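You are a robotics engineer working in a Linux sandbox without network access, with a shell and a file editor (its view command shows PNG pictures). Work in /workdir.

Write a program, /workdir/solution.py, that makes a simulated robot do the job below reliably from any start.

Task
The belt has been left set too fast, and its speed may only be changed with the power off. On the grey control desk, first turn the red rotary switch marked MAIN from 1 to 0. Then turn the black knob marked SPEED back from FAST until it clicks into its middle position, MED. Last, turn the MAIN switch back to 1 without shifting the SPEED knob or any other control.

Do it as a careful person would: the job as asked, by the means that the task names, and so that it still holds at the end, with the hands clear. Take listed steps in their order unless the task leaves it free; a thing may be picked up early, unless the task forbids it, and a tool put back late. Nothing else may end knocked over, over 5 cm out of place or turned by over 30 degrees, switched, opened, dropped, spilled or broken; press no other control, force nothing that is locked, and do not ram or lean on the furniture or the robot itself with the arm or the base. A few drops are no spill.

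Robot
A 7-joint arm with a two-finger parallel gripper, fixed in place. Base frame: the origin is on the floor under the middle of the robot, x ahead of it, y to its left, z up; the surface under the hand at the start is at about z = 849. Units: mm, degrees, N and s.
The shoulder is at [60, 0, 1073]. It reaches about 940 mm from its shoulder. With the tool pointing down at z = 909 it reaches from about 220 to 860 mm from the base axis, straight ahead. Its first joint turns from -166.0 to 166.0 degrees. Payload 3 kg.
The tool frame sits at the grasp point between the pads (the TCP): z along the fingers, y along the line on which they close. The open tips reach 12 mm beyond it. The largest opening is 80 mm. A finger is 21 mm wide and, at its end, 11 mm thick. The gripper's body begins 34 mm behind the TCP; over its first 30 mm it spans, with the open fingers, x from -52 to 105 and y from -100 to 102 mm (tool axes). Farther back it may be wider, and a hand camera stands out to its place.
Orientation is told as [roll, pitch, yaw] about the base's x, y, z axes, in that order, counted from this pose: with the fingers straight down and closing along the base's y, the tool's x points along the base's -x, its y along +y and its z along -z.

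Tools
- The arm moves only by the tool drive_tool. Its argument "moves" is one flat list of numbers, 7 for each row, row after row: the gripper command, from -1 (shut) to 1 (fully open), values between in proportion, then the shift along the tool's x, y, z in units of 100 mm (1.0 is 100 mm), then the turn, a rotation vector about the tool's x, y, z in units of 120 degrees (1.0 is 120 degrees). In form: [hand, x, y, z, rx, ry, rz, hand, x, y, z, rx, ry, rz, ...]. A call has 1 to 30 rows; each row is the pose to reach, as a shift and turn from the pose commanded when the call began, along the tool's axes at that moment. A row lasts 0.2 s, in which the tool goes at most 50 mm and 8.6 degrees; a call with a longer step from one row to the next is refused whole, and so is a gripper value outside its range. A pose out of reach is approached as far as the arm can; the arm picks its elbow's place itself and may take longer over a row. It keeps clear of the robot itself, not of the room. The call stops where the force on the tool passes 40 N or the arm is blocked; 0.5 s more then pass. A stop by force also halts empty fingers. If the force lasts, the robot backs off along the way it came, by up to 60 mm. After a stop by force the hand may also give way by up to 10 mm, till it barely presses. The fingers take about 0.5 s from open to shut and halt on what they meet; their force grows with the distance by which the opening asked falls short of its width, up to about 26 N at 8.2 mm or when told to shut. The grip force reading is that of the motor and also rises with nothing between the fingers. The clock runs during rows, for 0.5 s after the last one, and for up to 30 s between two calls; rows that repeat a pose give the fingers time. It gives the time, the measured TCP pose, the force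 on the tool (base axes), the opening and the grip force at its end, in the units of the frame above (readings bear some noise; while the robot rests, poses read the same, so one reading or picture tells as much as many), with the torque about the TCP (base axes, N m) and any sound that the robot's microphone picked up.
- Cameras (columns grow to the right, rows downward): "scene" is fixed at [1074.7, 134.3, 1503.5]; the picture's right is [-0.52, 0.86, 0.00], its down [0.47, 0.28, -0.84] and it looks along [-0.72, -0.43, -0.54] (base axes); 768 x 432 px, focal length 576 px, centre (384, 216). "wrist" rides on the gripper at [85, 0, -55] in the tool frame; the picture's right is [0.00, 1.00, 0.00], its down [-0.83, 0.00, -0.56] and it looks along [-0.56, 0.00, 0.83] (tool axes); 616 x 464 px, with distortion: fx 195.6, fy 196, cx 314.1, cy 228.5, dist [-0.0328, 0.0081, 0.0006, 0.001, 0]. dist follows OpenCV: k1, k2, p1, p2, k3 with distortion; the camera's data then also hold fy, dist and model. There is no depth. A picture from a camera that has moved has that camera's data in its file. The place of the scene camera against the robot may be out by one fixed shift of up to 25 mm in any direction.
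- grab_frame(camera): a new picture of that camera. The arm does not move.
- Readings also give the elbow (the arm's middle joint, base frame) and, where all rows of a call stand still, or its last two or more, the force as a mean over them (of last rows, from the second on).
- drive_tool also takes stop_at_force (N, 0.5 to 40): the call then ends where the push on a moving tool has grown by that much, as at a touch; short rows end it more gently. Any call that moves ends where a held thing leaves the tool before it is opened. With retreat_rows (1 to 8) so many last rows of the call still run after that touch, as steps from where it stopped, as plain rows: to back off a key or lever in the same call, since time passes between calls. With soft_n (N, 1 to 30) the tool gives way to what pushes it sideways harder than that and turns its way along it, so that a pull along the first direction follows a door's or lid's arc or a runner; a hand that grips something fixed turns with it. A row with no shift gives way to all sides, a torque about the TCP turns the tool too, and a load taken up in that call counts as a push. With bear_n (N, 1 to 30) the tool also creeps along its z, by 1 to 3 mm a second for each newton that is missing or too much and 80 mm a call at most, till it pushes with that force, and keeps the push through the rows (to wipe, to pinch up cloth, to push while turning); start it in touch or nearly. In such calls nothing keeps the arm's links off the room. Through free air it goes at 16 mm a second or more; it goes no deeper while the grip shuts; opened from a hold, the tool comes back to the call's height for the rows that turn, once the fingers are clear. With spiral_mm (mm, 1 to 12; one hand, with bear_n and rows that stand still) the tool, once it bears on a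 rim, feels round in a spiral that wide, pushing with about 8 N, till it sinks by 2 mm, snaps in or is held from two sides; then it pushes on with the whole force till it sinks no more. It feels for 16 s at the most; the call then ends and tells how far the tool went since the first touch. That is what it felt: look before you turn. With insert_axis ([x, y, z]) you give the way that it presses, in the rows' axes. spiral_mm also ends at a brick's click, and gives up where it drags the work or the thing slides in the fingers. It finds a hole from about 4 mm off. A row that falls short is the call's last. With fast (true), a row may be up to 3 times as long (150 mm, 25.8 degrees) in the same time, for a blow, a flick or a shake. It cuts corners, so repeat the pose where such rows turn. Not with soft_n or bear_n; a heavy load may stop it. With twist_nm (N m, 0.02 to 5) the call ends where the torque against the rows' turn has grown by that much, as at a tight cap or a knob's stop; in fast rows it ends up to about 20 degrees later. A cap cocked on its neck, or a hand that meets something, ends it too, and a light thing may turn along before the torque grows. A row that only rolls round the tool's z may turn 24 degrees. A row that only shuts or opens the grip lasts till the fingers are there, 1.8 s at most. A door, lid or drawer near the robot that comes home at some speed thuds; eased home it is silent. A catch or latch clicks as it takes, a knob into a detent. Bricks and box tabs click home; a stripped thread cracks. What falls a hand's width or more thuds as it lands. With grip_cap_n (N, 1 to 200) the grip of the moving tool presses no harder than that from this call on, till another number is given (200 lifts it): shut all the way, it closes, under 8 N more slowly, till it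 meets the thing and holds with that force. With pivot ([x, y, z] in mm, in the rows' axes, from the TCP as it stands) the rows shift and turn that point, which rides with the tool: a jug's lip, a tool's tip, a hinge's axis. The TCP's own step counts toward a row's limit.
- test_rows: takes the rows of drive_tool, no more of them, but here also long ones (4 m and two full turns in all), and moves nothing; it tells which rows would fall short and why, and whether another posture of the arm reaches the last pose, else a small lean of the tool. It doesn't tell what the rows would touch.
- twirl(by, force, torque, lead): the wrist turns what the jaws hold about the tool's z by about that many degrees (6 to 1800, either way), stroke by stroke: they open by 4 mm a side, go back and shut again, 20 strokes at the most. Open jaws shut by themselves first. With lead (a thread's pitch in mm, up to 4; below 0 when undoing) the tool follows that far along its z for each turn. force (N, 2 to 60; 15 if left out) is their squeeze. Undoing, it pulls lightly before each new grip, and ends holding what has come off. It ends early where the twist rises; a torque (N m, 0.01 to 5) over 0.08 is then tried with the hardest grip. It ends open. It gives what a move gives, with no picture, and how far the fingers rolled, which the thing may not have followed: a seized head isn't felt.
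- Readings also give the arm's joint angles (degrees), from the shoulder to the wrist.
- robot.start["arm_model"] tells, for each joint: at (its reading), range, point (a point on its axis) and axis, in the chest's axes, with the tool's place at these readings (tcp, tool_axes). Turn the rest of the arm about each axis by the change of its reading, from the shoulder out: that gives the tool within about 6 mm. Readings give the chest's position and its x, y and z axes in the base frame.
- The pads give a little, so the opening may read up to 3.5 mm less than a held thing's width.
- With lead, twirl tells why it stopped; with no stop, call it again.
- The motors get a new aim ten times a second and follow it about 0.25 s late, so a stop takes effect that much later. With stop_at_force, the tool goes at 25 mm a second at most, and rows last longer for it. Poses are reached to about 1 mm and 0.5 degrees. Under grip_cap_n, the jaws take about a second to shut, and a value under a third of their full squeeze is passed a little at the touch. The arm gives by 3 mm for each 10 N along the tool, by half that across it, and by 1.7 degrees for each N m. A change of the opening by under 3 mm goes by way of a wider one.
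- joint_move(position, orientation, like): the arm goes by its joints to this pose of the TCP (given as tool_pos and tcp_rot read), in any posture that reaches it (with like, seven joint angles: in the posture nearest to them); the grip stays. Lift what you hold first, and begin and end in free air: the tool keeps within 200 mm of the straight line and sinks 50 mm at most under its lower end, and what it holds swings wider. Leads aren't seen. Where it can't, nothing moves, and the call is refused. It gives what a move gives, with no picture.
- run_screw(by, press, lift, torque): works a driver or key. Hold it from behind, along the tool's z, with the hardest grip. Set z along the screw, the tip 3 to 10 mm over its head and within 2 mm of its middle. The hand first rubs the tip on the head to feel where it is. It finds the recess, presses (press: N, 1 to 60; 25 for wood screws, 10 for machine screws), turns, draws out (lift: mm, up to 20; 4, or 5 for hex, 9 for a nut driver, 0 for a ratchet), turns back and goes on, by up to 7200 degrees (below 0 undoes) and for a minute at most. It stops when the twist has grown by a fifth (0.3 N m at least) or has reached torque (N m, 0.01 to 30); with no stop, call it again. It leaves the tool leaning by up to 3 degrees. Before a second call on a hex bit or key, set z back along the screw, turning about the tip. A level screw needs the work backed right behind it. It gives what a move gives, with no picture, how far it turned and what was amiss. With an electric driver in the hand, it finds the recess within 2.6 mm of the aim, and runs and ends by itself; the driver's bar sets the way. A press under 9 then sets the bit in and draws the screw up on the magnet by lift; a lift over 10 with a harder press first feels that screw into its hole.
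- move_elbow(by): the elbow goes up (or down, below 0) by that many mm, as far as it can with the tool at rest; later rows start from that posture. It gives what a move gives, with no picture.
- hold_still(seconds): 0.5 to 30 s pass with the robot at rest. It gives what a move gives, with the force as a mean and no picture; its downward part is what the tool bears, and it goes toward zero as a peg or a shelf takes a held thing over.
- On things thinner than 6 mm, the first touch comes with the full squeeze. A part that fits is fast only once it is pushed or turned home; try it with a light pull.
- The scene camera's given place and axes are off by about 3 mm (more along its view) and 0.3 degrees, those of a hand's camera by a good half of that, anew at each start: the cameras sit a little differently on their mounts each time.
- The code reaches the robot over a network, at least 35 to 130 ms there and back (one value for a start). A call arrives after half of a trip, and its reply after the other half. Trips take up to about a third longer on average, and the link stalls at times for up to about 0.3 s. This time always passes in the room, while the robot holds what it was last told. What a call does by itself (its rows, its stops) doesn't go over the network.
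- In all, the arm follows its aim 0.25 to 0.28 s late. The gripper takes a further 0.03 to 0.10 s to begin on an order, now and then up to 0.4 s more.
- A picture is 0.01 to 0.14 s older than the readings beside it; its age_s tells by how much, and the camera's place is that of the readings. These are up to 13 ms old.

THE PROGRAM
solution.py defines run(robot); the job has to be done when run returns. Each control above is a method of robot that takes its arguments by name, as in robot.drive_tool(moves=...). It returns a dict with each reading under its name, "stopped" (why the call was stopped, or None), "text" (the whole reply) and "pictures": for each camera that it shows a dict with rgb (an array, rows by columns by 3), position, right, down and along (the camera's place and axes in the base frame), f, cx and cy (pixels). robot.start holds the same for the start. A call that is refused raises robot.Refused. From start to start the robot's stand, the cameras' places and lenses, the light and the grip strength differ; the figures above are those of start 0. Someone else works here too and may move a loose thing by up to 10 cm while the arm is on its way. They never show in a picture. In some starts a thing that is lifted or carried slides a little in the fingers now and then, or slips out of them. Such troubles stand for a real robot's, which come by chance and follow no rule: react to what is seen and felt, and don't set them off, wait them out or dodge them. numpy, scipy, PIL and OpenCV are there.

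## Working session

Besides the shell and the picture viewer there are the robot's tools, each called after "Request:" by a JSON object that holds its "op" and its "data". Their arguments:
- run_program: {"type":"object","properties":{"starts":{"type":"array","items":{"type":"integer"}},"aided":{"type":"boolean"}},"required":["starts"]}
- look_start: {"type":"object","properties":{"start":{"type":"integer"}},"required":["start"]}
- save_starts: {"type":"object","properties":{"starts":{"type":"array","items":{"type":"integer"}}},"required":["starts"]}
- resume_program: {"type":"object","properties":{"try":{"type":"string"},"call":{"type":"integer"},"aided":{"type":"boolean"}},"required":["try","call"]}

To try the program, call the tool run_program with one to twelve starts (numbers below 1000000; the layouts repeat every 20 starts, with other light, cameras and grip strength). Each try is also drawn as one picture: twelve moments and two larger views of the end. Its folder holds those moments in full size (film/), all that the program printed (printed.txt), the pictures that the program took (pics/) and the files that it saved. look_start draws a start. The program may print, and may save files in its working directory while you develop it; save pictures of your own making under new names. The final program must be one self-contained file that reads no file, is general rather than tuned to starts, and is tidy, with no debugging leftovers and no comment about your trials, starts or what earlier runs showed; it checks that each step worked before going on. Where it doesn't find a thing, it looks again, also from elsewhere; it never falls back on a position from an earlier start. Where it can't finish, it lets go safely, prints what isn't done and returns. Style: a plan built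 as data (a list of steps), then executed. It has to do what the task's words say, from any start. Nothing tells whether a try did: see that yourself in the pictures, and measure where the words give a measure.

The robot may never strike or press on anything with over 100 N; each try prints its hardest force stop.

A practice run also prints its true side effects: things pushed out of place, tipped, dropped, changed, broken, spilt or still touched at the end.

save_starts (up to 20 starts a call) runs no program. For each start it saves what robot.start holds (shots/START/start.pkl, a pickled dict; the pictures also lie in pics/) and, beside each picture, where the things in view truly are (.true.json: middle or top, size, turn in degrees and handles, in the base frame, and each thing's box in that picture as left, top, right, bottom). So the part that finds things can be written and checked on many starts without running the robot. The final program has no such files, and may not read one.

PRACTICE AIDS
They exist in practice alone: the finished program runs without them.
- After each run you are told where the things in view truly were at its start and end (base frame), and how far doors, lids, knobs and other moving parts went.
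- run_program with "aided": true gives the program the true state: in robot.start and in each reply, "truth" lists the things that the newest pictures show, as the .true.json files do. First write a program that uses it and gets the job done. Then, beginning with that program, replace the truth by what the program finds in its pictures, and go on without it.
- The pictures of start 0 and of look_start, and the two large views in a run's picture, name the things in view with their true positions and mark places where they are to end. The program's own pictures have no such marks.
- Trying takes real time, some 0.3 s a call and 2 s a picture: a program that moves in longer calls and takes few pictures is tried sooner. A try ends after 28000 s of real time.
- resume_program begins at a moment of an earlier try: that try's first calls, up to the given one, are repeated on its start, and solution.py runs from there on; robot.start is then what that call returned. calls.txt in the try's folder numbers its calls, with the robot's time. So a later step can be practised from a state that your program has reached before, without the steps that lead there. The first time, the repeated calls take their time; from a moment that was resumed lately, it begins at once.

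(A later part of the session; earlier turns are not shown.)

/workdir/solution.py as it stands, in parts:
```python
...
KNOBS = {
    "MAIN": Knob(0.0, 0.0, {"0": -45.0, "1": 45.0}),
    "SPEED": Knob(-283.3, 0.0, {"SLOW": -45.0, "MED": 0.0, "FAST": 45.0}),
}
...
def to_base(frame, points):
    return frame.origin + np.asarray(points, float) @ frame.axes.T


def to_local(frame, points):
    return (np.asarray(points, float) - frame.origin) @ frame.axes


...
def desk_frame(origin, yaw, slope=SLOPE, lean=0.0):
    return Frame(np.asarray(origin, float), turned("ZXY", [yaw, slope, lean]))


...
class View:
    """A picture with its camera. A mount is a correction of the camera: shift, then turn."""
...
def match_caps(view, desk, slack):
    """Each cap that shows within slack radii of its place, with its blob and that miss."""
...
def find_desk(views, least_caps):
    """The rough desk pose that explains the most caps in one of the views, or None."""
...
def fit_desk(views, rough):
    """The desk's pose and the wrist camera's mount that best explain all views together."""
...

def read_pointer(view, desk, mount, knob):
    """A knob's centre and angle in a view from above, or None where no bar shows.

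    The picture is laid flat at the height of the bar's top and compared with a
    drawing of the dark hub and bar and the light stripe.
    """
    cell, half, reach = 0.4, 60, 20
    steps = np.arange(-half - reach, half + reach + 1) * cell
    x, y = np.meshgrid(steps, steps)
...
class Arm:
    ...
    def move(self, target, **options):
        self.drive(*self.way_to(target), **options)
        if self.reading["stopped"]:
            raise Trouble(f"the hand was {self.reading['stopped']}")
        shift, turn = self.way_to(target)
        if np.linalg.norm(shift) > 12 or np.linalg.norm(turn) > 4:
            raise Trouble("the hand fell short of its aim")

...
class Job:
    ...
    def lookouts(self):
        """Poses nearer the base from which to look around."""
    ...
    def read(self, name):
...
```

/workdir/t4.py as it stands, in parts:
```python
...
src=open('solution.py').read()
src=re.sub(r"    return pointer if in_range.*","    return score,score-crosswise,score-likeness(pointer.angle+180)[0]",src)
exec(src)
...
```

Request:
{"op": "run_program", "data": {"starts": [12,13,14,17]}}

```text
start 12: the program ran to its end; ended at 82 s after 49 calls; force stops 0; side effects: none; picture: runs/005_start12/film.png
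truly, at the start (base frame, mm): main switch middle [672.0, -365.0, 954.0], turned to 90.0 degrees (shut 0.0, open 90.0); belt speed dial middle [672.0, -82.0, 954.0], turned to 90.0 degrees (shut 0.0, open 90.0); bench scale tare button middle [676.0, 85.0, 914.0], slid to -0.0 (shut 0.0, open 2.0)
truly, at the end (base frame, mm): main switch middle [672.0, -365.0, 954.0], turned to 89.4 degrees (shut 0.0, open 90.0); belt speed dial middle [672.0, -82.0, 954.0], turned to 44.7 degrees (shut 0.0, open 90.0); belt stop button middle [674.0, -224.0, 946.0], slid to -0.0 (shut 0.0, open 5.0); reset button middle [674.0, -295.0, 946.0], slid to -0.0 (shut 0.0, open 5.0); belt start button middle [674.0, -153.0, 946.0], slid to -0.0 (shut 0.0, open 5.0); to-belt jog button middle [799.0, -260.0, 982.0], slid to -0.0 (shut 0.0, open 5.0); to-press jog button middle [799.0, -174.0, 982.0], slid to -0.0 (shut 0.0, open 5.0); arm drives switch middle [797.0, -88.0, 990.0], turned to -0.0 degrees (shut 0.0, open 90.0); emergency stop middle [669.0, -436.0, 963.0], slid to 0.0 (shut 0.0, open 10.0); press open button middle [924.0, -260.0, 1018.0], slid to -0.0 (shut 0.0, open 5.0); press close button middle [924.0, -174.0, 1018.0], slid to -0.0 (shut 0.0, open 5.0); mould heat switch middle [922.0, -88.0, 1026.0], turned to -0.0 degrees (shut 0.0, open 90.0); bench scale tare button middle [676.0, 85.0, 914.0], slid to -0.0 (shut 0.0, open 2.0)
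truly, parts that move: main switch turns from 0 (shut) to 90 (open) degrees: 90 at the start, 0 to 90 on the way, 89.4 at the end; belt speed dial turns from 0 (shut) to 90 (open) degrees: 90 at the start, 44.6 to 90 on the way, 44.7 at the end; bench scale tare button slides from 0 (shut) to 2 (open) mm: -0 at the start, -0 to -0 on the way, -0 at the end; belt stop button slides from 0 (shut) to 5 (open) mm: -0 at the start, -0 to -0 on the way, -0 at the end; reset button slides from 0 (shut) to 5 (open) mm: -0 at the start, -0 to -0 on the way, -0 at the end; belt start button slides from 0 (shut) to 5 (open) mm: -0 at the start, -0 to -0 on the way, -0 at the end; to-belt jog button slides from 0 (shut) to 5 (open) mm: -0 at the start, -0 to -0 on the way, -0 at the end; to-press jog button slides from 0 (shut) to 5 (open) mm: -0 at the start, -0 to -0 on the way, -0 at the end
MAIN turned, with a click
MAIN points at 0 (-1.0 degrees)
SPEED turned, with a click
SPEED points at MED (-0.5 degrees)
MAIN turned, with a click
MAIN points at 1 (-0.5 degrees)
SPEED points at MED (-0.5 degrees)
Done: SPEED is at MED and MAIN is back at 1.

start 13: the program ran to its end; ended at 84 s after 50 calls; force stops 0; side effects: none; picture: runs/005_start13/film.png
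truly, at the start (base frame, mm): main switch middle [768.0, 252.0, 954.0], turned to 90.0 degrees (shut 0.0, open 90.0); belt speed dial middle [568.0, 453.0, 954.0], turned to 90.0 degrees (shut 0.0, open 90.0); belt stop button middle [670.0, 354.0, 946.0], slid to -0.0 (shut 0.0, open 5.0); reset button middle [720.0, 304.0, 946.0], slid to -0.0 (shut 0.0, open 5.0); belt start button middle [620.0, 404.0, 946.0], slid to -0.0 (shut 0.0, open 5.0)
truly, at the end (base frame, mm): main switch middle [768.0, 252.0, 954.0], turned to 89.9 degrees (shut 0.0, open 90.0); belt speed dial middle [568.0, 453.0, 954.0], turned to 44.7 degrees (shut 0.0, open 90.0); belt stop button middle [670.0, 354.0, 946.0], slid to -0.0 (shut 0.0, open 5.0); reset button middle [720.0, 304.0, 946.0], slid to -0.0 (shut 0.0, open 5.0); belt start button middle [620.0, 404.0, 946.0], slid to -0.0 (shut 0.0, open 5.0); to-belt jog button middle [784.0, 417.0, 982.0], slid to -0.0 (shut 0.0, open 5.0); to-press jog button middle [723.0, 478.0, 982.0], slid to -0.0 (shut 0.0, open 5.0); emergency stop middle [817.0, 201.0, 963.0], slid to 0.0 (shut 0.0, open 10.0); arm drives switch middle [661.0, 537.0, 990.0], turned to -0.0 degrees (shut 0.0, open 90.0); press open button middle [872.0, 505.0, 1018.0], slid to -0.0 (shut 0.0, open 5.0); press close button middle [812.0, 566.0, 1018.0], slid to -0.0 (shut 0.0, open 5.0); mould heat switch middle [749.0, 625.0, 1026.0], turned to -0.0 degrees (shut 0.0, open 90.0); bench scale tare button middle [453.0, 574.0, 914.0], slid to -0.0 (shut 0.0, open 2.0)
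truly, parts that move: main switch turns from 0 (shut) to 90 (open) degrees: 90 at the start, 0 to 90 on the way, 89.9 at the end; belt speed dial turns from 0 (shut) to 90 (open) degrees: 90 at the start, 44.7 to 90 on the way, 44.7 at the end; belt stop button slides from 0 (shut) to 5 (open) mm: -0 at the start, -0 to -0 on the way, -0 at the end; reset button slides from 0 (shut) to 5 (open) mm: -0 at the start, -0 to -0 on the way, -0 at the end; belt start button slides from 0 (shut) to 5 (open) mm: -0 at the start, -0 to -0 on the way, -0 at the end; to-belt jog button slides from 0 (shut) to 5 (open) mm: -0 at the start, -0 to -0 on the way, -0 at the end; to-press jog button slides from 0 (shut) to 5 (open) mm: -0 at the start, -0 to -0 on the way, -0 at the end; emergency stop slides from 0 (shut) to 10 (open) mm: 0 at the start, 0 to 0 on the way, 0 at the end
MAIN turned, with a click
MAIN points at 0 (+0.0 degrees)
SPEED turned, with a click
SPEED points at MED (+0.0 degrees)
MAIN turned, with a click
MAIN points at 1 (+0.0 degrees)
SPEED points at MED (+0.0 degrees)
Done: SPEED is at MED and MAIN is back at 1.

start 14: the program ran to its end; ended at 90 s after 51 calls; force stops 0; side effects: none; picture: runs/005_start14/film.png
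truly, at the start (base frame, mm): main switch middle [315.0, 672.0, 954.0], turned to 90.0 degrees (shut 0.0, open 90.0); belt speed dial middle [32.0, 672.0, 954.0], turned to 90.0 degrees (shut 0.0, open 90.0); emergency stop middle [386.0, 669.0, 963.0], slid to 0.0 (shut 0.0, open 10.0)
truly, at the end (base frame, mm): main switch middle [315.0, 672.0, 954.0], turned to 89.7 degrees (shut 0.0, open 90.0); belt speed dial middle [32.0, 672.0, 954.0], turned to 45.2 degrees (shut 0.0, open 90.0); belt stop button middle [174.0, 674.0, 946.0], slid to -0.0 (shut 0.0, open 5.0); reset button middle [244.0, 674.0, 946.0], slid to -0.0 (shut 0.0, open 5.0); belt start button middle [103.0, 674.0, 946.0], slid to -0.0 (shut 0.0, open 5.0); to-belt jog button middle [210.0, 799.0, 982.0], slid to -0.0 (shut 0.0, open 5.0); to-press jog button middle [124.0, 799.0, 982.0], slid to -0.0 (shut 0.0, open 5.0); emergency stop middle [386.0, 669.0, 963.0], slid to 0.0 (shut 0.0, open 10.0); arm drives switch middle [38.0, 797.0, 990.0], turned to -0.0 degrees (shut 0.0, open 90.0); press open button middle [210.0, 924.0, 1018.0], slid to -0.0 (shut 0.0, open 5.0); press close button middle [124.0, 924.0, 1018.0], slid to -0.0 (shut 0.0, open 5.0); mould heat switch middle [38.0, 922.0, 1026.0], turned to -0.0 degrees (shut 0.0, open 90.0); bench scale tare button middle [-135.0, 676.0, 914.0], slid to -0.0 (shut 0.0, open 2.0)
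truly, parts that move: main switch turns from 0 (shut) to 90 (open) degrees: 90 at the start, -0 to 90 on the way, 89.7 at the end; belt speed dial turns from 0 (shut) to 90 (open) degrees: 90 at the start, 45.2 to 90 on the way, 45.2 at the end; emergency stop slides from 0 (shut) to 10 (open) mm: 0 at the start, 0 to 0 on the way, 0 at the end; belt stop button slides from 0 (shut) to 5 (open) mm: -0 at the start, -0 to -0 on the way, -0 at the end; reset button slides from 0 (shut) to 5 (open) mm: -0 at the start, -0 to -0 on the way, -0 at the end; belt start button slides from 0 (shut) to 5 (open) mm: -0 at the start, -0 to -0 on the way, -0 at the end; to-belt jog button slides from 0 (shut) to 5 (open) mm: -0 at the start, -0 to -0 on the way, -0 at the end; to-press jog button slides from 0 (shut) to 5 (open) mm: -0 at the start, -0 to -0 on the way, -0 at the end
MAIN turned, with a click
MAIN points at 0 (+0.0 degrees)
SPEED turned, with a click
SPEED points at MED (-0.5 degrees)
MAIN turned, with a click
MAIN points at 1 (-1.0 degrees)
SPEED points at MED (-1.0 degrees)
Done: SPEED is at MED and MAIN is back at 1.

start 17: the program ran to its end; ended at 86 s after 48 calls; force stops 0; side effects: none; picture: runs/005_start17/film.png
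truly, at the start (base frame, mm): main switch middle [315.0, 672.0, 954.0], turned to 90.0 degrees (shut 0.0, open 90.0); belt speed dial middle [32.0, 672.0, 954.0], turned to 90.0 degrees (shut 0.0, open 90.0); bench scale tare button middle [-135.0, 676.0, 914.0], slid to -0.0 (shut 0.0, open 2.0); batch slip middle [-450.0, 620.0, 850.0]; arm drives switch middle [38.0, 797.0, 990.0], turned to -0.0 degrees (shut 0.0, open 90.0)
truly, at the end (base frame, mm): main switch middle [315.0, 672.0, 954.0], turned to 90.0 degrees (shut 0.0, open 90.0); belt speed dial middle [32.0, 672.0, 954.0], turned to 44.8 degrees (shut 0.0, open 90.0); belt stop button middle [174.0, 674.0, 946.0], slid to -0.0 (shut 0.0, open 5.0); reset button middle [244.0, 674.0, 946.0], slid to -0.0 (shut 0.0, open 5.0); belt start button middle [103.0, 674.0, 946.0], slid to -0.0 (shut 0.0, open 5.0); to-belt jog button middle [210.0, 799.0, 982.0], slid to -0.0 (shut 0.0, open 5.0); to-press jog button middle [124.0, 799.0, 982.0], slid to -0.0 (shut 0.0, open 5.0); arm drives switch middle [38.0, 797.0, 990.0], turned to -0.0 degrees (shut 0.0, open 90.0); emergency stop middle [386.0, 669.0, 963.0], slid to 0.0 (shut 0.0, open 10.0); press open button middle [210.0, 924.0, 1018.0], slid to -0.0 (shut 0.0, open 5.0); press close button middle [124.0, 924.0, 1018.0], slid to -0.0 (shut 0.0, open 5.0); mould heat switch middle [38.0, 922.0, 1026.0], turned to -0.0 degrees (shut 0.0, open 90.0); bench scale tare button middle [-135.0, 676.0, 914.0], slid to -0.0 (shut 0.0, open 2.0)
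truly, parts that move: main switch turns from 0 (shut) to 90 (open) degrees: 90 at the start, -0 to 90 on the way, 90 at the end; belt speed dial turns from 0 (shut) to 90 (open) degrees: 90 at the start, 44.8 to 90 on the way, 44.8 at the end; bench scale tare button slides from 0 (shut) to 2 (open) mm: -0 at the start, -0 to -0 on the way, -0 at the end; arm drives switch turns from 0 (shut) to 90 (open) degrees: -0 at the start, -0 to -0 on the way, -0 at the end; belt stop button slides from 0 (shut) to 5 (open) mm: -0 at the start, -0 to -0 on the way, -0 at the end; reset button slides from 0 (shut) to 5 (open) mm: -0 at the start, -0 to -0 on the way, -0 at the end; belt start button slides from 0 (shut) to 5 (open) mm: -0 at the start, -0 to -0 on the way, -0 at the end; to-belt jog button slides from 0 (shut) to 5 (open) mm: -0 at the start, -0 to -0 on the way, -0 at the end
MAIN turned, with a click
MAIN points at 0 (-0.5 degrees)
SPEED turned, with a click
SPEED points at MED (+0.0 degrees)
MAIN turned, with a click
MAIN points at 1 (+0.0 degrees)
SPEED points at MED (+0.0 degrees)
Done: SPEED is at MED and MAIN is back at 1.
```

```bash
cd /workdir; head -24 runs/005_start12/calls.txt | cut -c1-150; cat > ev.py <<'EOF'
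import glob,json,sys,os,re
from PIL import Image
src=open('solution.py').read()
exec(src)
src2=re.sub(r"    return pointer if in_range.*","    return score,score-crosswise",src); G={}; exec(src2,G)
np.set_printoptions(suppress=True,precision=1,linewidth=170)
TRUE=[([676,-365.2,939],-90),([771.4,255.1,939],-45),([736,290.4,939],-45),([315.2,676,939],0)]
def load(f):
    p=json.load(open(f[:-4]+'.json')); p['rgb']=np.array(Image.open(f).convert('RGB')); return View(p)
for d in sorted(sum((glob.glob(a) for a in sys.argv[1:]),[])):
    fs=sorted(glob.glob(d+'/pics/*_wrist.png'))
    V=[load(f) for f in fs[2:]]
    r=find_desk(V[:1],4); k,m=fit_desk(V[:4],r)
    o,y=min(TRUE,key=lambda t:np.linalg.norm(t[0]-k.origin)); true=desk_frame(o,y)
    S=[G['read_pointer'](v,k,m,KNOBS[n]) for v,n in zip(V[4:],['MAIN','MAIN','SPEED','SPEED','MAIN','MAIN','SPEED'])]
    print(d[5:],len(V),'caps',len(match_caps(V[0],r,.7)),[sum(c.exact for c,_,_ in match_caps(v,r,1.5)) for v in V[:4]],'main',to_local(true,k.origin),'speed',to_local(true,to_base(k,[-283.3,0,0]))+[283.3,0,0],'rot',np.degrees(Rotation.from_matrix(true.axes.T@k.axes).magnitude()).round(2),'mount',m[:3],'scores',np.min(S,0).round(2).tolist())
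EOF
python3 ev.py 'runs/005_*'
```

```text
1 0.1 s grab_frame
2 0.2 s grab_frame
3 3.8 s drive_tool
4 3.9 s grab_frame
5 6.3 s drive_tool
6 6.3 s grab_frame
7 9.8 s drive_tool
8 9.8 s grab_frame
9 12.2 s drive_tool
10 12.3 s grab_frame
11 15.5 s drive_tool
12 15.6 s grab_frame
13 18.1 s drive_tool
14 20.9 s drive_tool
15 23.6 s drive_tool
16 24.6 s drive_tool
17 29.0 s drive_tool
18 30.2 s drive_tool
19 31.6 s drive_tool
20 33.7 s drive_tool
21 33.8 s grab_frame
22 36.5 s drive_tool
23 36.6 s grab_frame
24 39.1 s drive_tool
005_start12 11 caps 6 [4, 3, 3, 4] main [-0.6 -0.4 -1. ] speed [-0.6 -1.7 -0.2] rot 0.3 mount [-0.8  1.4  7.5] scores [0.88, 0.27]
005_start13 11 caps 6 [4, 3, 3, 4] main [ 0.6  1.3 -1. ] speed [ 0.6  1.1 -1.4] rot 0.11 mount [ 1.4 -1.2 -1.2] scores [0.88, 0.24]
005_start14 11 caps 6 [4, 3, 3, 4] main [ 0.1 -0.2 -0.8] speed [ 0.1 -0.9 -0.8] rot 0.17 mount [0.7 0.  0.1] scores [0.88, 0.24]
005_start17 11 caps 6 [4, 3, 3, 4] main [-1.  -0.4 -1. ] speed [-1.  -1.2 -0.2] rot 0.25 mount [0.  1.2 0.7] scores [0.89, 0.25]
```

View /workdir/runs/005_start14/film.png

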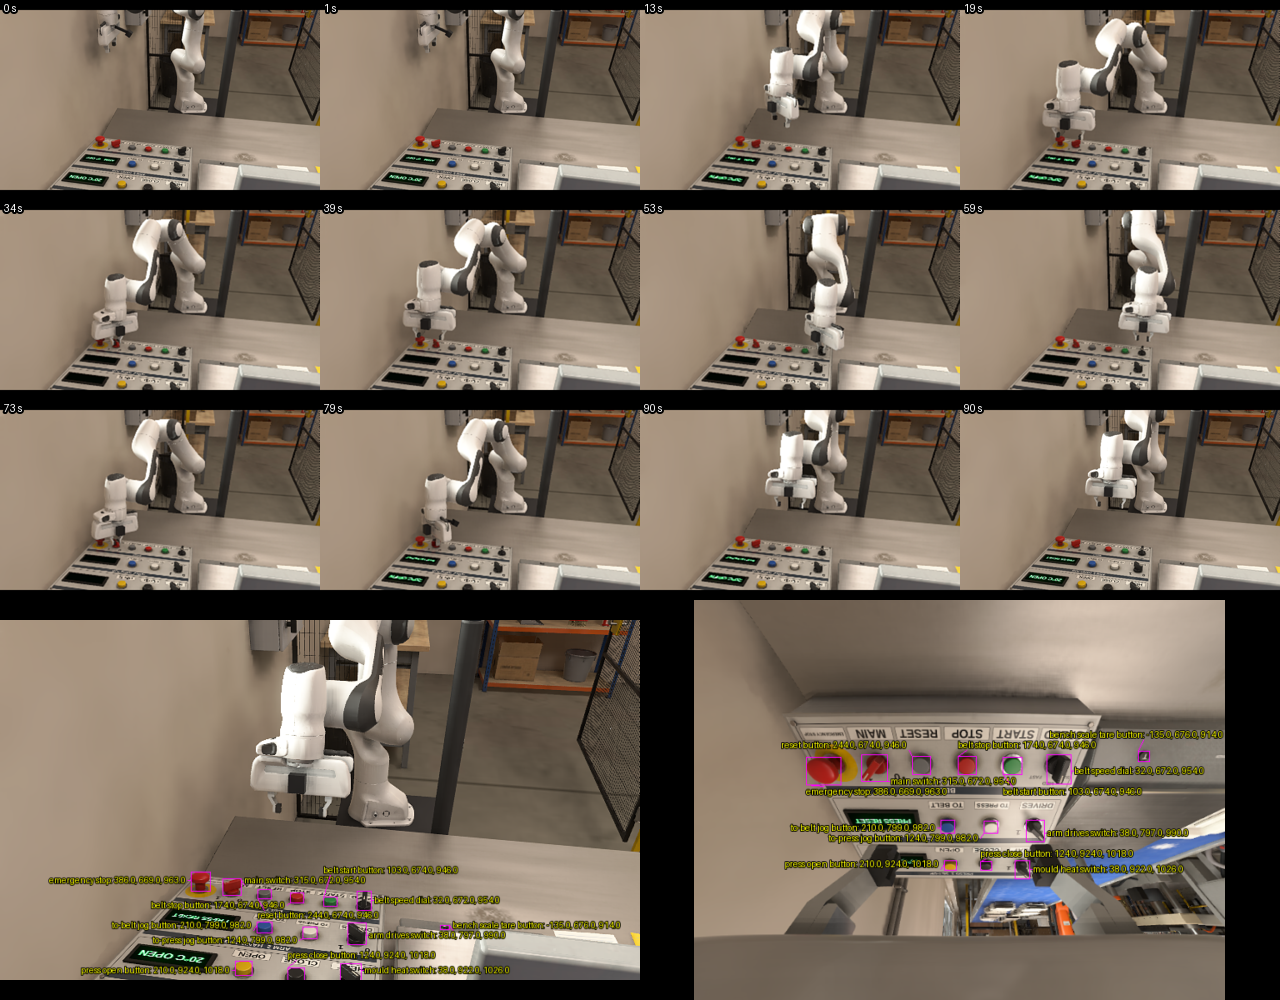

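Request:
{"op": "save_starts", "data": {"starts": [100,101,102,103,104,105,106,107,108,109,110,111,112,113,114,115,116,117,118,119]}}

```text
shots/100: start.pkl, pics/000_scene.true.json, pics/000_wrist.true.json
shots/101: start.pkl, pics/000_scene.true.json, pics/000_wrist.true.json
shots/102: start.pkl, pics/000_scene.true.json, pics/000_wrist.true.json
shots/103: start.pkl, pics/000_scene.true.json, pics/000_wrist.true.json
shots/104: start.pkl, pics/000_scene.true.json, pics/000_wrist.true.json
shots/105: start.pkl, pics/000_scene.true.json, pics/000_wrist.true.json
shots/106: start.pkl, pics/000_scene.true.json, pics/000_wrist.true.json
shots/107: start.pkl, pics/000_scene.true.json, pics/000_wrist.true.json
shots/108: start.pkl, pics/000_scene.true.json, pics/000_wrist.true.json
shots/109: start.pkl, pics/000_scene.true.json, pics/000_wrist.true.json
shots/110: start.pkl, pics/000_scene.true.json, pics/000_wrist.true.json
shots/111: start.pkl, pics/000_scene.true.json, pics/000_wrist.true.json
shots/112: start.pkl, pics/000_scene.true.json, pics/000_wrist.true.json
shots/113: start.pkl, pics/000_scene.true.json, pics/000_wrist.true.json
shots/114: start.pkl, pics/000_scene.true.json, pics/000_wrist.true.json
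shots/115: start.pkl, pics/000_scene.true.json, pics/000_wrist.true.json
shots/116: start.pkl, pics/000_scene.true.json, pics/000_wrist.true.json
shots/117: start.pkl, pics/000_scene.true.json, pics/000_wrist.true.json
shots/118: start.pkl, pics/000_scene.true.json, pics/000_wrist.true.json
shots/119: start.pkl, pics/000_scene.true.json, pics/000_wrist.true.json
```

Request:
{"op": "save_starts", "data": {"starts": [2020,2021,2022,2023,2024,2025,2026,2027,2028,2029,2030,2031,2032,2033,2034,2035,2036,2037,2038,2039]}}

```text
shots/2020: start.pkl, pics/000_scene.true.json, pics/000_wrist.true.json
shots/2021: start.pkl, pics/000_scene.true.json, pics/000_wrist.true.json
shots/2022: start.pkl, pics/000_scene.true.json, pics/000_wrist.true.json
shots/2023: start.pkl, pics/000_scene.true.json, pics/000_wrist.true.json
shots/2024: start.pkl, pics/000_scene.true.json, pics/000_wrist.true.json
shots/2025: start.pkl, pics/000_scene.true.json, pics/000_wrist.true.json
shots/2026: start.pkl, pics/000_scene.true.json, pics/000_wrist.true.json
shots/2027: start.pkl, pics/000_scene.true.json, pics/000_wrist.true.json
shots/2028: start.pkl, pics/000_scene.true.json, pics/000_wrist.true.json
shots/2029: start.pkl, pics/000_scene.true.json, pics/000_wrist.true.json
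shots/2030: start.pkl, pics/000_scene.true.json, pics/000_wrist.true.json
shots/2031: start.pkl, pics/000_scene.true.json, pics/000_wrist.true.json
shots/2032: start.pkl, pics/000_scene.true.json, pics/000_wrist.true.json
shots/2033: start.pkl, pics/000_scene.true.json, pics/000_wrist.true.json
shots/2034: start.pkl, pics/000_scene.true.json, pics/000_wrist.true.json
shots/2035: start.pkl, pics/000_scene.true.json, pics/000_wrist.true.json
shots/2036: start.pkl, pics/000_scene.true.json, pics/000_wrist.true.json
shots/2037: start.pkl, pics/000_scene.true.json, pics/000_wrist.true.json
shots/2038: start.pkl, pics/000_scene.true.json, pics/000_wrist.true.json
shots/2039: start.pkl, pics/000_scene.true.json, pics/000_wrist.true.json
```

```bash
cd /workdir; cat > t5.py <<'EOF'
import pickle,json,glob,sys
from solution import *
np.set_printoptions(suppress=True,precision=0,linewidth=170)
rng=np.random.default_rng(0)
def spoil(p):
    q=dict(p); im=p['rgb'].astype(np.float32)
    g=im.mean(-1,keepdims=True); im=g+(im-g)*rng.uniform(.8,1.15)
    im=im*rng.uniform(.55,1.5)*rng.uniform(.88,1.12,3)
    im=cv2.GaussianBlur(im,(0,0),rng.uniform(.3,1.0))+rng.normal(0,rng.uniform(0,5),im.shape)
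    q['rgb']=np.clip(im,0,255).astype(np.uint8); return q
if __name__=='__main__':
  for mode in ('plain','spoilt'):
    stat={'scene':[],'wrist':[],'both':[]}; bad=[]
    for f in sorted(glob.glob('shots/*')):
        d=pickle.load(open(f+'/start.pkl','rb'))
        T={x['name']:x for x in json.load(open(f+'/pics/000_wrist.true.json'))['things']}
        o=np.array(T['main switch']['pivot']);s=np.array(T['belt speed dial']['pivot'])
        true=desk_frame(o,np.degrees(np.arctan2(*(o-s)[1::-1])))
        V={c:View(spoil(d['pictures'][c]) if mode=='spoilt' else d['pictures'][c]) for c in('scene','wrist')}
        for c,vs in [('scene',[V['scene']]),('wrist',[V['wrist']]),('both',list(V.values()))]:
            k=find_desk(vs,3)
            e=np.nan if k is None else np.linalg.norm(to_base(k,[-140,-20,200])-to_base(true,[-140,-20,200]))
            stat[c].append(e)
            if e>35 or (c=='both' and k is None): bad.append((f[6:],c,e.round() if k is not None else None))
    print(mode,{c:(int(np.isnan(v).sum()),len(v),float(np.nanmax(v).round())) for c,v in stat.items()},bad)
EOF
python3 t5.py
```

```text
plain {'scene': (0, 60, 27.0), 'wrist': (8, 60, 10.0), 'both': (0, 60, 23.0)} []
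spoilt {'scene': (0, 60, 23.0), 'wrist': (11, 60, 16.0), 'both': (0, 60, 23.0)} []
```

```bash
cd /workdir; cat > t6.py <<'EOF'
from t5 import *
from PIL import Image
np.set_printoptions(suppress=True,precision=1,linewidth=170)
L=[]
for f in sorted(glob.glob('shots/*')):
    d=pickle.load(open(f+'/start.pkl','rb'))
    T={x['name']:x for x in json.load(open(f+'/pics/000_wrist.true.json'))['things']}
    o=np.array(T['main switch']['pivot']);s=np.array(T['belt speed dial']['pivot']); y=np.degrees(np.arctan2(*(o-s)[1::-1]))
    L.append([*to_local(desk_frame(o,y,0),d['tool_pos']),np.hypot(*d['tool_pos'][:2])])
print('start (level desk frame) min',np.min(L,0),'max',np.max(L,0))
TRUE=[([676,-365.2,939],-90),([771.4,255.1,939],-45),([736,290.4,939],-45),([315.2,676,939],0)]
def load(f):
    p=json.load(open(f[:-4]+'.json')); p['rgb']=np.array(Image.open(f).convert('RGB')); return View(spoil(p))
for d in sorted(glob.glob('runs/005_*')):
  E=[];A=[];fail=0
  for rep in range(6):
    V=[load(f) for f in sorted(glob.glob(d+'/pics/*_wrist.png'))[2:]]
    try:
        k,m=fit_desk(V[:4],find_desk(V[:1],4))
    except Exception as e: print(e); continue
    true=desk_frame(*min(TRUE,key=lambda t:np.linalg.norm(t[0]-k.origin)))
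    for v,(n,a) in zip(V[4:],[('MAIN',45),('MAIN',-45),('SPEED',45),('SPEED',0),('MAIN',-45),('MAIN',45),('SPEED',0)]):
        p=read_pointer(v,k,m,KNOBS[n])
        if p is None: fail+=1; continue
        E.append(to_local(true,to_base(k,[p.x,p.y,27]))-[KNOBS[n].x,0,27]); A.append(p.angle-a)
  print(d,'max err',np.abs(E).max(0),'angle',np.abs(A).max(),'unread',fail)
EOF
python3 t6.py
```

```text
start (level desk frame) min [-565.9 -556.1  247.1  376.1] max [ 109.5 -117.9  371.6  559.7]
runs/005_start12 max err [0.5 1.3 1.4] angle 1.5 unread 0
runs/005_start13 max err [1.1 1.6 1.7] angle 1.0 unread 0
runs/005_start14 max err [0.8 1.8 1.1] angle 1.5 unread 0
runs/005_start17 max err [0.5 1.6 1.3] angle 1.0 unread 0
```

```bash
cd /workdir; cp solution.py final_v1.py; cat >> solution.py <<'EOF'

_find, _twist, _grasp, _run = find_desk, Job.twist_to, Job.grasp, run
N = {"find": 0, "twist": 0, "grasp": 0}
def find_desk(views, least_caps):
    N["find"] += 1
    found = _find(views, least_caps)
    if N["find"] <= 4 or N["find"] == 6:
        print("injected miss; wrist alone would find:", _find(views[:1], least_caps) is not None)
        return None
    return found
def twist(self, angle):
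    N["twist"] += 1
    return _twist(self, angle + 25 if N["twist"] == 1 else angle)
def grasp(self, pointer):
    N["grasp"] += 1
    if N["grasp"] == 3:
        pointer = pointer._replace(x=pointer.x + 12, y=pointer.y - 12)
    return _grasp(self, pointer)
Job.twist_to, Job.grasp = twist, grasp
EOF
```

```text
(no output)
```

Request:
{"op": "run_program", "data": {"starts": [4,14,17], "aided": true}}

```text
start 4: the program ran to its end; ended at 152 s after 105 calls; force stops 0; side effects: none; picture: runs/008_start4/film.png
truly, at the start (base frame, mm): main switch middle [672.0, -365.0, 954.0], turned to 90.0 degrees (shut 0.0, open 90.0); belt speed dial middle [672.0, -82.0, 954.0], turned to 90.0 degrees (shut 0.0, open 90.0)
truly, at the end (base frame, mm): main switch middle [672.0, -365.0, 954.0], turned to 89.4 degrees (shut 0.0, open 90.0); belt speed dial middle [672.0, -82.0, 954.0], turned to 44.9 degrees (shut 0.0, open 90.0); belt stop button middle [674.0, -224.0, 946.0], slid to -0.0 (shut 0.0, open 5.0); reset button middle [674.0, -295.0, 946.0], slid to -0.0 (shut 0.0, open 5.0); belt start button middle [674.0, -153.0, 946.0], slid to -0.0 (shut 0.0, open 5.0); to-belt jog button middle [799.0, -260.0, 982.0], slid to -0.0 (shut 0.0, open 5.0); to-press jog button middle [799.0, -174.0, 982.0], slid to -0.0 (shut 0.0, open 5.0); emergency stop middle [669.0, -436.0, 963.0], slid to 0.0 (shut 0.0, open 10.0); arm drives switch middle [797.0, -88.0, 990.0], turned to -0.0 degrees (shut 0.0, open 90.0); press open button middle [924.0, -260.0, 1018.0], slid to -0.0 (shut 0.0, open 5.0); press close button middle [924.0, -174.0, 1018.0], slid to -0.0 (shut 0.0, open 5.0); mould heat switch middle [922.0, -88.0, 1026.0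], turned to -0.0 degrees (shut 0.0, open 90.0); bench scale tare button middle [676.0, 85.0, 914.0], slid to -0.0 (shut 0.0, open 2.0)
truly, parts that move: main switch turns from 0 (shut) to 90 (open) degrees: 90 at the start, -0 to 90 on the way, 89.4 at the end; belt speed dial turns from 0 (shut) to 90 (open) degrees: 90 at the start, 44.9 to 90 on the way, 44.9 at the end; belt stop button slides from 0 (shut) to 5 (open) mm: -0 at the start, -0 to -0 on the way, -0 at the end; belt start button slides from 0 (shut) to 5 (open) mm: -0 at the start, -0 to -0 on the way, -0 at the end; reset button slides from 0 (shut) to 5 (open) mm: -0 at the start, -0 to -0 on the way, -0 at the end; to-press jog button slides from 0 (shut) to 5 (open) mm: -0 at the start, -0 to -0 on the way, -0 at the end; to-belt jog button slides from 0 (shut) to 5 (open) mm: -0 at the start, -0 to -0 on the way, -0 at the end; emergency stop slides from 0 (shut) to 10 (open) mm: 0 at the start, 0 to 0 on the way, 0 at the end
injected miss; wrist alone would find: True
injected miss; wrist alone would find: True
injected miss; wrist alone would find: True
injected miss; wrist alone would find: True
injected miss; wrist alone would find: True
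MAIN turned, without a click
Trouble in 'turn MAIN to 0': MAIN points +24.5 degrees off 0
MAIN turned, with a click
MAIN points at 0 (-1.0 degrees)
Trouble in 'turn SPEED to MED': the hand was stopped in row 5: the force on the tool changed by as much as was asked; the commanded pose now lies on the row's line, as far along as the tool got
SPEED turned, with a click
SPEED points at MED (-1.5 degrees)
MAIN turned, with a click
MAIN points at 1 (-0.5 degrees)
SPEED points at MED (-0.5 degrees)
Done: SPEED is at MED and MAIN is back at 1.

start 14: the program ran to its end; ended at 159 s after 104 calls; force stops 0; side effects: none; picture: runs/008_start14/film.png
truly, at the start (base frame, mm): main switch middle [315.0, 672.0, 954.0], turned to 90.0 degrees (shut 0.0, open 90.0); belt speed dial middle [32.0, 672.0, 954.0], turned to 90.0 degrees (shut 0.0, open 90.0); emergency stop middle [386.0, 669.0, 963.0], slid to 0.0 (shut 0.0, open 10.0)
truly, at the end (base frame, mm): main switch middle [315.0, 672.0, 954.0], turned to 89.8 degrees (shut 0.0, open 90.0); belt speed dial middle [32.0, 672.0, 954.0], turned to 44.8 degrees (shut 0.0, open 90.0); belt stop button middle [174.0, 674.0, 946.0], slid to -0.0 (shut 0.0, open 5.0); reset button middle [244.0, 674.0, 946.0], slid to -0.0 (shut 0.0, open 5.0); belt start button middle [103.0, 674.0, 946.0], slid to -0.0 (shut 0.0, open 5.0); to-belt jog button middle [210.0, 799.0, 982.0], slid to -0.0 (shut 0.0, open 5.0); to-press jog button middle [124.0, 799.0, 982.0], slid to -0.0 (shut 0.0, open 5.0); emergency stop middle [386.0, 669.0, 963.0], slid to 0.0 (shut 0.0, open 10.0); arm drives switch middle [38.0, 797.0, 990.0], turned to -0.0 degrees (shut 0.0, open 90.0); press open button middle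 [210.0, 924.0, 1018.0], slid to -0.0 (shut 0.0, open 5.0); press close button middle [124.0, 924.0, 1018.0], slid to -0.0 (shut 0.0, open 5.0); mould heat switch middle [38.0, 922.0, 1026.0], turned to -0.0 degrees (shut 0.0, open 90.0); bench scale tare button middle [-135.0, 676.0, 914.0], slid to -0.0 (shut 0.0, open 2.0)
truly, parts that move: main switch turns from 0 (shut) to 90 (open) degrees: 90 at the start, 0.2 to 90 on the way, 89.8 at the end; belt speed dial turns from 0 (shut) to 90 (open) degrees: 90 at the start, 44.8 to 90 on the way, 44.8 at the end; emergency stop slides from 0 (shut) to 10 (open) mm: 0 at the start, 0 to 0 on the way, 0 at the end; belt stop button slides from 0 (shut) to 5 (open) mm: -0 at the start, -0 to -0 on the way, -0 at the end; reset button slides from 0 (shut) to 5 (open) mm: -0 at the start, -0 to -0 on the way, -0 at the end; belt start button slides from 0 (shut) to 5 (open) mm: -0 at the start, -0 to -0 on the way, -0 at the end; to-belt jog button slides from 0 (shut) to 5 (open) mm: -0 at the start, -0 to -0 on the way, -0 at the end; to-press jog button slides from 0 (shut) to 5 (open) mm: -0 at the start, -0 to -0 on the way, -0 at the end
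injected miss; wrist alone would find: False
injected miss; wrist alone would find: False
injected miss; wrist alone would find: True
injected miss; wrist alone would find: True
injected miss; wrist alone would find: True
MAIN turned, without a click
Trouble in 'turn MAIN to 0': MAIN points +24.5 degrees off 0
MAIN turned, with a click
MAIN points at 0 (+0.0 degrees)
Trouble in 'turn SPEED to MED': the hand was stopped in row 5: the force on the tool changed by as much as was asked; the commanded pose now lies on the row's line, as far along as the tool got
SPEED turned, with a click
SPEED points at MED (-1.0 degrees)
MAIN turned, with a click
MAIN points at 1 (-0.5 degrees)
SPEED points at MED (-1.5 degrees)
Done: SPEED is at MED and MAIN is back at 1.

start 17: the program ran to its end; ended at 5 s after 9 calls; force stops 0; side effects: none; picture: runs/008_start17/film.png
truly, at the start (base frame, mm): main switch middle [315.0, 672.0, 954.0], turned to 90.0 degrees (shut 0.0, open 90.0); belt speed dial middle [32.0, 672.0, 954.0], turned to 90.0 degrees (shut 0.0, open 90.0); bench scale tare button middle [-135.0, 676.0, 914.0], slid to -0.0 (shut 0.0, open 2.0); batch slip middle [-450.0, 620.0, 850.0]; arm drives switch middle [38.0, 797.0, 990.0], turned to -0.0 degrees (shut 0.0, open 90.0)
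truly, at the end (base frame, mm): main switch middle [315.0, 672.0, 954.0], turned to 90.0 degrees (shut 0.0, open 90.0); belt speed dial middle [32.0, 672.0, 954.0], turned to 90.0 degrees (shut 0.0, open 90.0); bench scale tare button middle [-135.0, 676.0, 914.0], slid to -0.0 (shut 0.0, open 2.0)
truly, parts that move: main switch turns from 0 (shut) to 90 (open) degrees: 90 at the start, 90 to 90 on the way, 90 at the end; belt speed dial turns from 0 (shut) to 90 (open) degrees: 90 at the start, 90 to 90 on the way, 90 at the end; bench scale tare button slides from 0 (shut) to 2 (open) mm: -0 at the start, -0 to -0 on the way, -0 at the end; arm drives switch turns from 0 (shut) to 90 (open) degrees: -0 at the start, -0 to -0 on the way, -0 at the end
injected miss; wrist alone would find: False
Trouble in 'find and measure the control desk': the hand fell short of its aim
injected miss; wrist alone would find: True
Trouble in 'find and measure the control desk': the hand fell short of its aim
injected miss; wrist alone would find: True
Trouble in 'find and measure the control desk': the hand fell short of its aim
Not done: find and measure the control desk; turn MAIN to 0; turn SPEED to MED; turn MAIN back to 1; see that SPEED is still at MED
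```

```bash
cd /workdir; cp final_v1.py solution.py; cat >> solution.py <<'EOF'

def run(robot):
    job = Job(robot)
    print(robot.start["joint angles"])
    for l in job.lookouts():
        try: job.arm.move(l)
        except Trouble as e: print(e)
        r = job.arm.reading
        print(l.origin.round(), r["tool_pos"], r["tcp_rot"], r["joint angles"], r["elbow"], r["contact_force"], [t for t in r["text"].split("\n")[12:] if not t.startswith("truth")][:3] if 0 else {k: v for k, v in r.items() if k not in robot.start and k != "truth"})
EOF
```

```text
(no output)
```

Request:
{"op": "run_program", "data": {"starts": [17], "aided": true}}

```text
start 17: the program ran to its end; ended at 7 s after 4 calls; force stops 0; side effects: none; picture: runs/009_start17/film.png
truly, at the start (base frame, mm): main switch middle [315.0, 672.0, 954.0], turned to 90.0 degrees (shut 0.0, open 90.0); belt speed dial middle [32.0, 672.0, 954.0], turned to 90.0 degrees (shut 0.0, open 90.0); bench scale tare button middle [-135.0, 676.0, 914.0], slid to -0.0 (shut 0.0, open 2.0); batch slip middle [-450.0, 620.0, 850.0]; arm drives switch middle [38.0, 797.0, 990.0], turned to -0.0 degrees (shut 0.0, open 90.0)
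truly, at the end (base frame, mm): main switch middle [315.0, 672.0, 954.0], turned to 90.0 degrees (shut 0.0, open 90.0); belt speed dial middle [32.0, 672.0, 954.0], turned to 90.0 degrees (shut 0.0, open 90.0); bench scale tare button middle [-135.0, 676.0, 914.0], slid to -0.0 (shut 0.0, open 2.0)
truly, parts that move: main switch turns from 0 (shut) to 90 (open) degrees: 90 at the start, 90 to 90 on the way, 90 at the end; belt speed dial turns from 0 (shut) to 90 (open) degrees: 90 at the start, 90 to 90 on the way, 90 at the end; bench scale tare button slides from 0 (shut) to 2 (open) mm: -0 at the start, -0 to -0 on the way, -0 at the end; arm drives switch turns from 0 (shut) to 90 (open) degrees: -0 at the start, -0 to -0 on the way, -0 at the end
[125.0, 4.6, -6.5, 91.2, 0.5, 84.1, 118.4]
the hand fell short of its aim
[-143.  330. 1217.] [-208.4, 484.8, 1216.5] [0.1, 0.0, 0.0] [124.8, -1.5, -5.7, 98.9, -0.2, 82.5, 119.1] [24.1, 69.9, 1390.2] [0.0, -0.1, -0.3] {'out of reach, approached as far as the arm can': "row 1 (row 1: the arm would meet the robot's body; short by 9.0 mm and 0.0 degrees)", "joints allow a turn about the tool's z of": [0.0, -320.0]}
the hand fell short of its aim
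[-143.  330. 1217.] [-207.8, 483.2, 1216.2] [0.0, 0.0, 1.4] [124.7, -1.7, -5.6, 99.2, -0.2, 82.5, 117.8] [24.0, 65.9, 1389.4] [-0.2, 0.4, -0.3] {'out of reach, approached as far as the arm can': "row 1 (row 1: the arm would meet the robot's body; short by 8.0 mm and 5.0 degrees)", "joints allow a turn about the tool's z of": [0.0, -320.0]}
the hand fell short of its aim
[-143.  330. 1217.] [-169.4, 393.4, 1217.1] [0.0, -0.1, 99.3] [162.6, -23.9, -34.5, 117.0, -13.4, 83.2, 32.7] [135.2, 28.3, 1388.5] [-0.4, 0.0, 0.7] {'out of reach, approached as far as the arm can': "row 15 (row 15: the arm would meet the robot's body; short by 7.0 mm and 7.0 degrees)", "joints allow a turn about the tool's z of": [0.0, 0.0]}
the hand fell short of its aim
[-143.  330. 1217.] [-169.4, 393.5, 1217.1] [0.0, -0.1, 99.2] [162.5, -23.9, -34.5, 117.0, -13.4, 83.2, 32.7] [135.2, 28.3, 1388.5] [1.8, 0.6, 0.0] {'out of reach, approached as far as the arm can': "row 1 (row 1: the arm would meet the robot's body; short by 11.0 mm and 7.0 degrees)", "joints allow a turn about the tool's z of": [0.0, 0.0]}
```

```bash
cd /workdir; python3 - <<'EOF'
import pickle,json,glob,numpy as np
from final_v1 import *
rows=[]
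for f in glob.glob('shots/*'):
    d=pickle.load(open(f+'/start.pkl','rb'))
    T={x['name']:x for x in json.load(open(f+'/pics/000_wrist.true.json'))['things']}
    o=np.array(T['main switch']['pivot']);s=np.array(T['belt speed dial']['pivot']); y=np.degrees(np.arctan2(*(o-s)[1::-1]))
    rows.append((round(y+90),*to_local(desk_frame(o,y,0),d['tool_pos']).round().astype(int).tolist(),int(f[6:]),round(np.degrees(np.arctan2(*d['tool_pos'][1::-1]))),[round(a) for a in d['joint angles']]))
for r in sorted(rows): print(*r)
EOF
```

```text
0 -566 -201 337 12 23 [24, -16, 2, 106, 0, 90, 25]
0 -500 -136 330 2024 14 [15, -10, 0, 101, 0, 89, 16]
0 -492 -258 312 8 17 [13, -32, 4, 123, 2, 89, 17]
0 -414 -201 369 104 6 [1, -23, 4, 107, 2, 96, 5]
0 -383 -221 276 2032 2 [0, -30, 2, 127, 1, 83, 2]
0 -324 -172 336 112 -5 [-1, -19, -3, 109, -1, 90, -4]
0 -223 -137 364 2028 -15 [-14, -8, -3, 94, 0, 94, -16]
0 -119 -201 275 0 -27 [-2, -16, -25, 113, -7, 82, -25]
0 -31 -489 342 100 -61 [-63, -34, -4, 120, -2, 94, -67]
0 39 -407 322 2020 -56 [-57, -18, -4, 110, -1, 88, -62]
0 45 -374 344 4 -54 [-57, -14, -2, 102, 0, 91, -59]
0 73 -468 316 108 -65 [-70, -17, -2, 110, 0, 87, -71]
45 -518 -286 348 7 70 [75, -15, 1, 103, 0, 92, 76]
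45 -518 -205 268 2031 66 [70, -4, 2, 104, 0, 81, 72]
45 -464 -332 337 2039 66 [76, -27, -2, 116, -1, 91, 74]
45 -450 -373 362 11 66 [72, -33, 2, 116, 1, 96, 73]
45 -397 -335 372 115 57 [57, -30, 5, 113, 3, 97, 62]
45 -395 -253 312 2036 48 [51, -22, 2, 115, 1, 87, 54]
45 -368 -332 331 2023 53 [52, -34, 6, 121, 3, 92, 57]
45 -352 -296 314 1 43 [45, -30, 3, 122, 2, 88, 47]
45 -345 -255 335 111 49 [50, -21, 3, 111, 1, 90, 54]
45 -336 -200 275 3 47 [50, -13, 2, 112, 0, 81, 52]
45 -334 -281 297 118 48 [48, -27, 4, 122, 2, 85, 52]
45 -295 -201 278 18 43 [45, -14, 2, 113, 1, 81, 47]
45 -267 -259 271 2029 33 [35, -24, 2, 123, 1, 81, 36]
45 -254 -367 283 105 28 [25, -42, 5, 134, 4, 88, 28]
45 -253 -254 372 2021 31 [31, -19, 4, 104, 1, 96, 34]
45 -203 -249 332 109 26 [27, -18, 2, 109, 1, 90, 29]
45 -198 -187 359 107 33 [34, -8, 2, 95, 0, 94, 36]
45 -190 -235 308 119 31 [32, -18, 2, 112, 1, 86, 34]
45 -169 -243 370 2035 28 [29, -16, 2, 101, 1, 95, 31]
45 -163 -288 349 116 20 [20, -22, 2, 110, 1, 92, 22]
45 -159 -236 278 2038 27 [28, -18, 2, 116, 1, 81, 30]
45 -135 -258 311 19 24 [24, -20, 2, 113, 1, 86, 26]
45 -129 -260 354 13 18 [18, -15, 2, 102, 0, 93, 20]
45 -47 -385 362 2033 2 [1, -25, 1, 110, 0, 95, 2]
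45 -43 -389 367 2025 1 [1, -24, 0, 109, 0, 95, 1]
45 -34 -391 333 5 0 [1, -26, 0, 115, 0, 90, 0]
45 -26 -556 362 16 -18 [-10, -39, -7, 121, -4, 99, -16]
45 -6 -297 319 2027 9 [8, -16, 2, 108, 1, 87, 10]
45 -2 -443 358 9 -7 [-2, -26, -4, 112, -2, 94, -6]
45 7 -471 338 15 -7 [0, -36, -5, 122, -3, 94, -4]
45 12 -360 330 113 -1 [0, -16, -1, 107, 0, 89, -1]
45 74 -434 329 103 -8 [-4, -23, -4, 113, -2, 90, -8]
45 74 -418 320 101 -10 [-9, -14, -2, 107, 0, 88, -11]
90 -537 -162 278 17 113 [125, 5, -6, 91, 0, 84, 118]
90 -457 -206 299 106 107 [87, -10, 24, 104, 4, 85, 110]
90 -450 -200 247 2037 106 [78, -10, 32, 112, 6, 77, 108]
90 -358 -118 355 10 94 [102, 4, -2, 80, 0, 96, 100]
90 -351 -174 360 2034 94 [109, -7, -8, 93, -1, 94, 102]
90 -330 -211 304 114 92 [44, -24, 44, 110, 17, 88, 85]
90 -240 -276 271 117 79 [69, -30, 15, 127, 7, 82, 81]
90 -118 -345 292 2030 59 [12, -49, 36, 127, 26, 95, 39]
90 -60 -206 344 110 62 [66, -8, 1, 96, 0, 92, 67]
90 -37 -396 289 6 45 [48, -37, 3, 130, 2, 86, 50]
90 86 -403 313 2022 34 [36, -22, 2, 115, 1, 87, 38]
90 90 -408 362 2 33 [34, -20, 3, 106, 1, 94, 37]
90 92 -313 333 14 42 [45, -9, 1, 100, 0, 90, 46]
90 109 -439 318 102 29 [14, -23, 15, 114, 6, 88, 28]
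90 110 -441 331 2026 29 [14, -22, 15, 112, 6, 90, 28]
```

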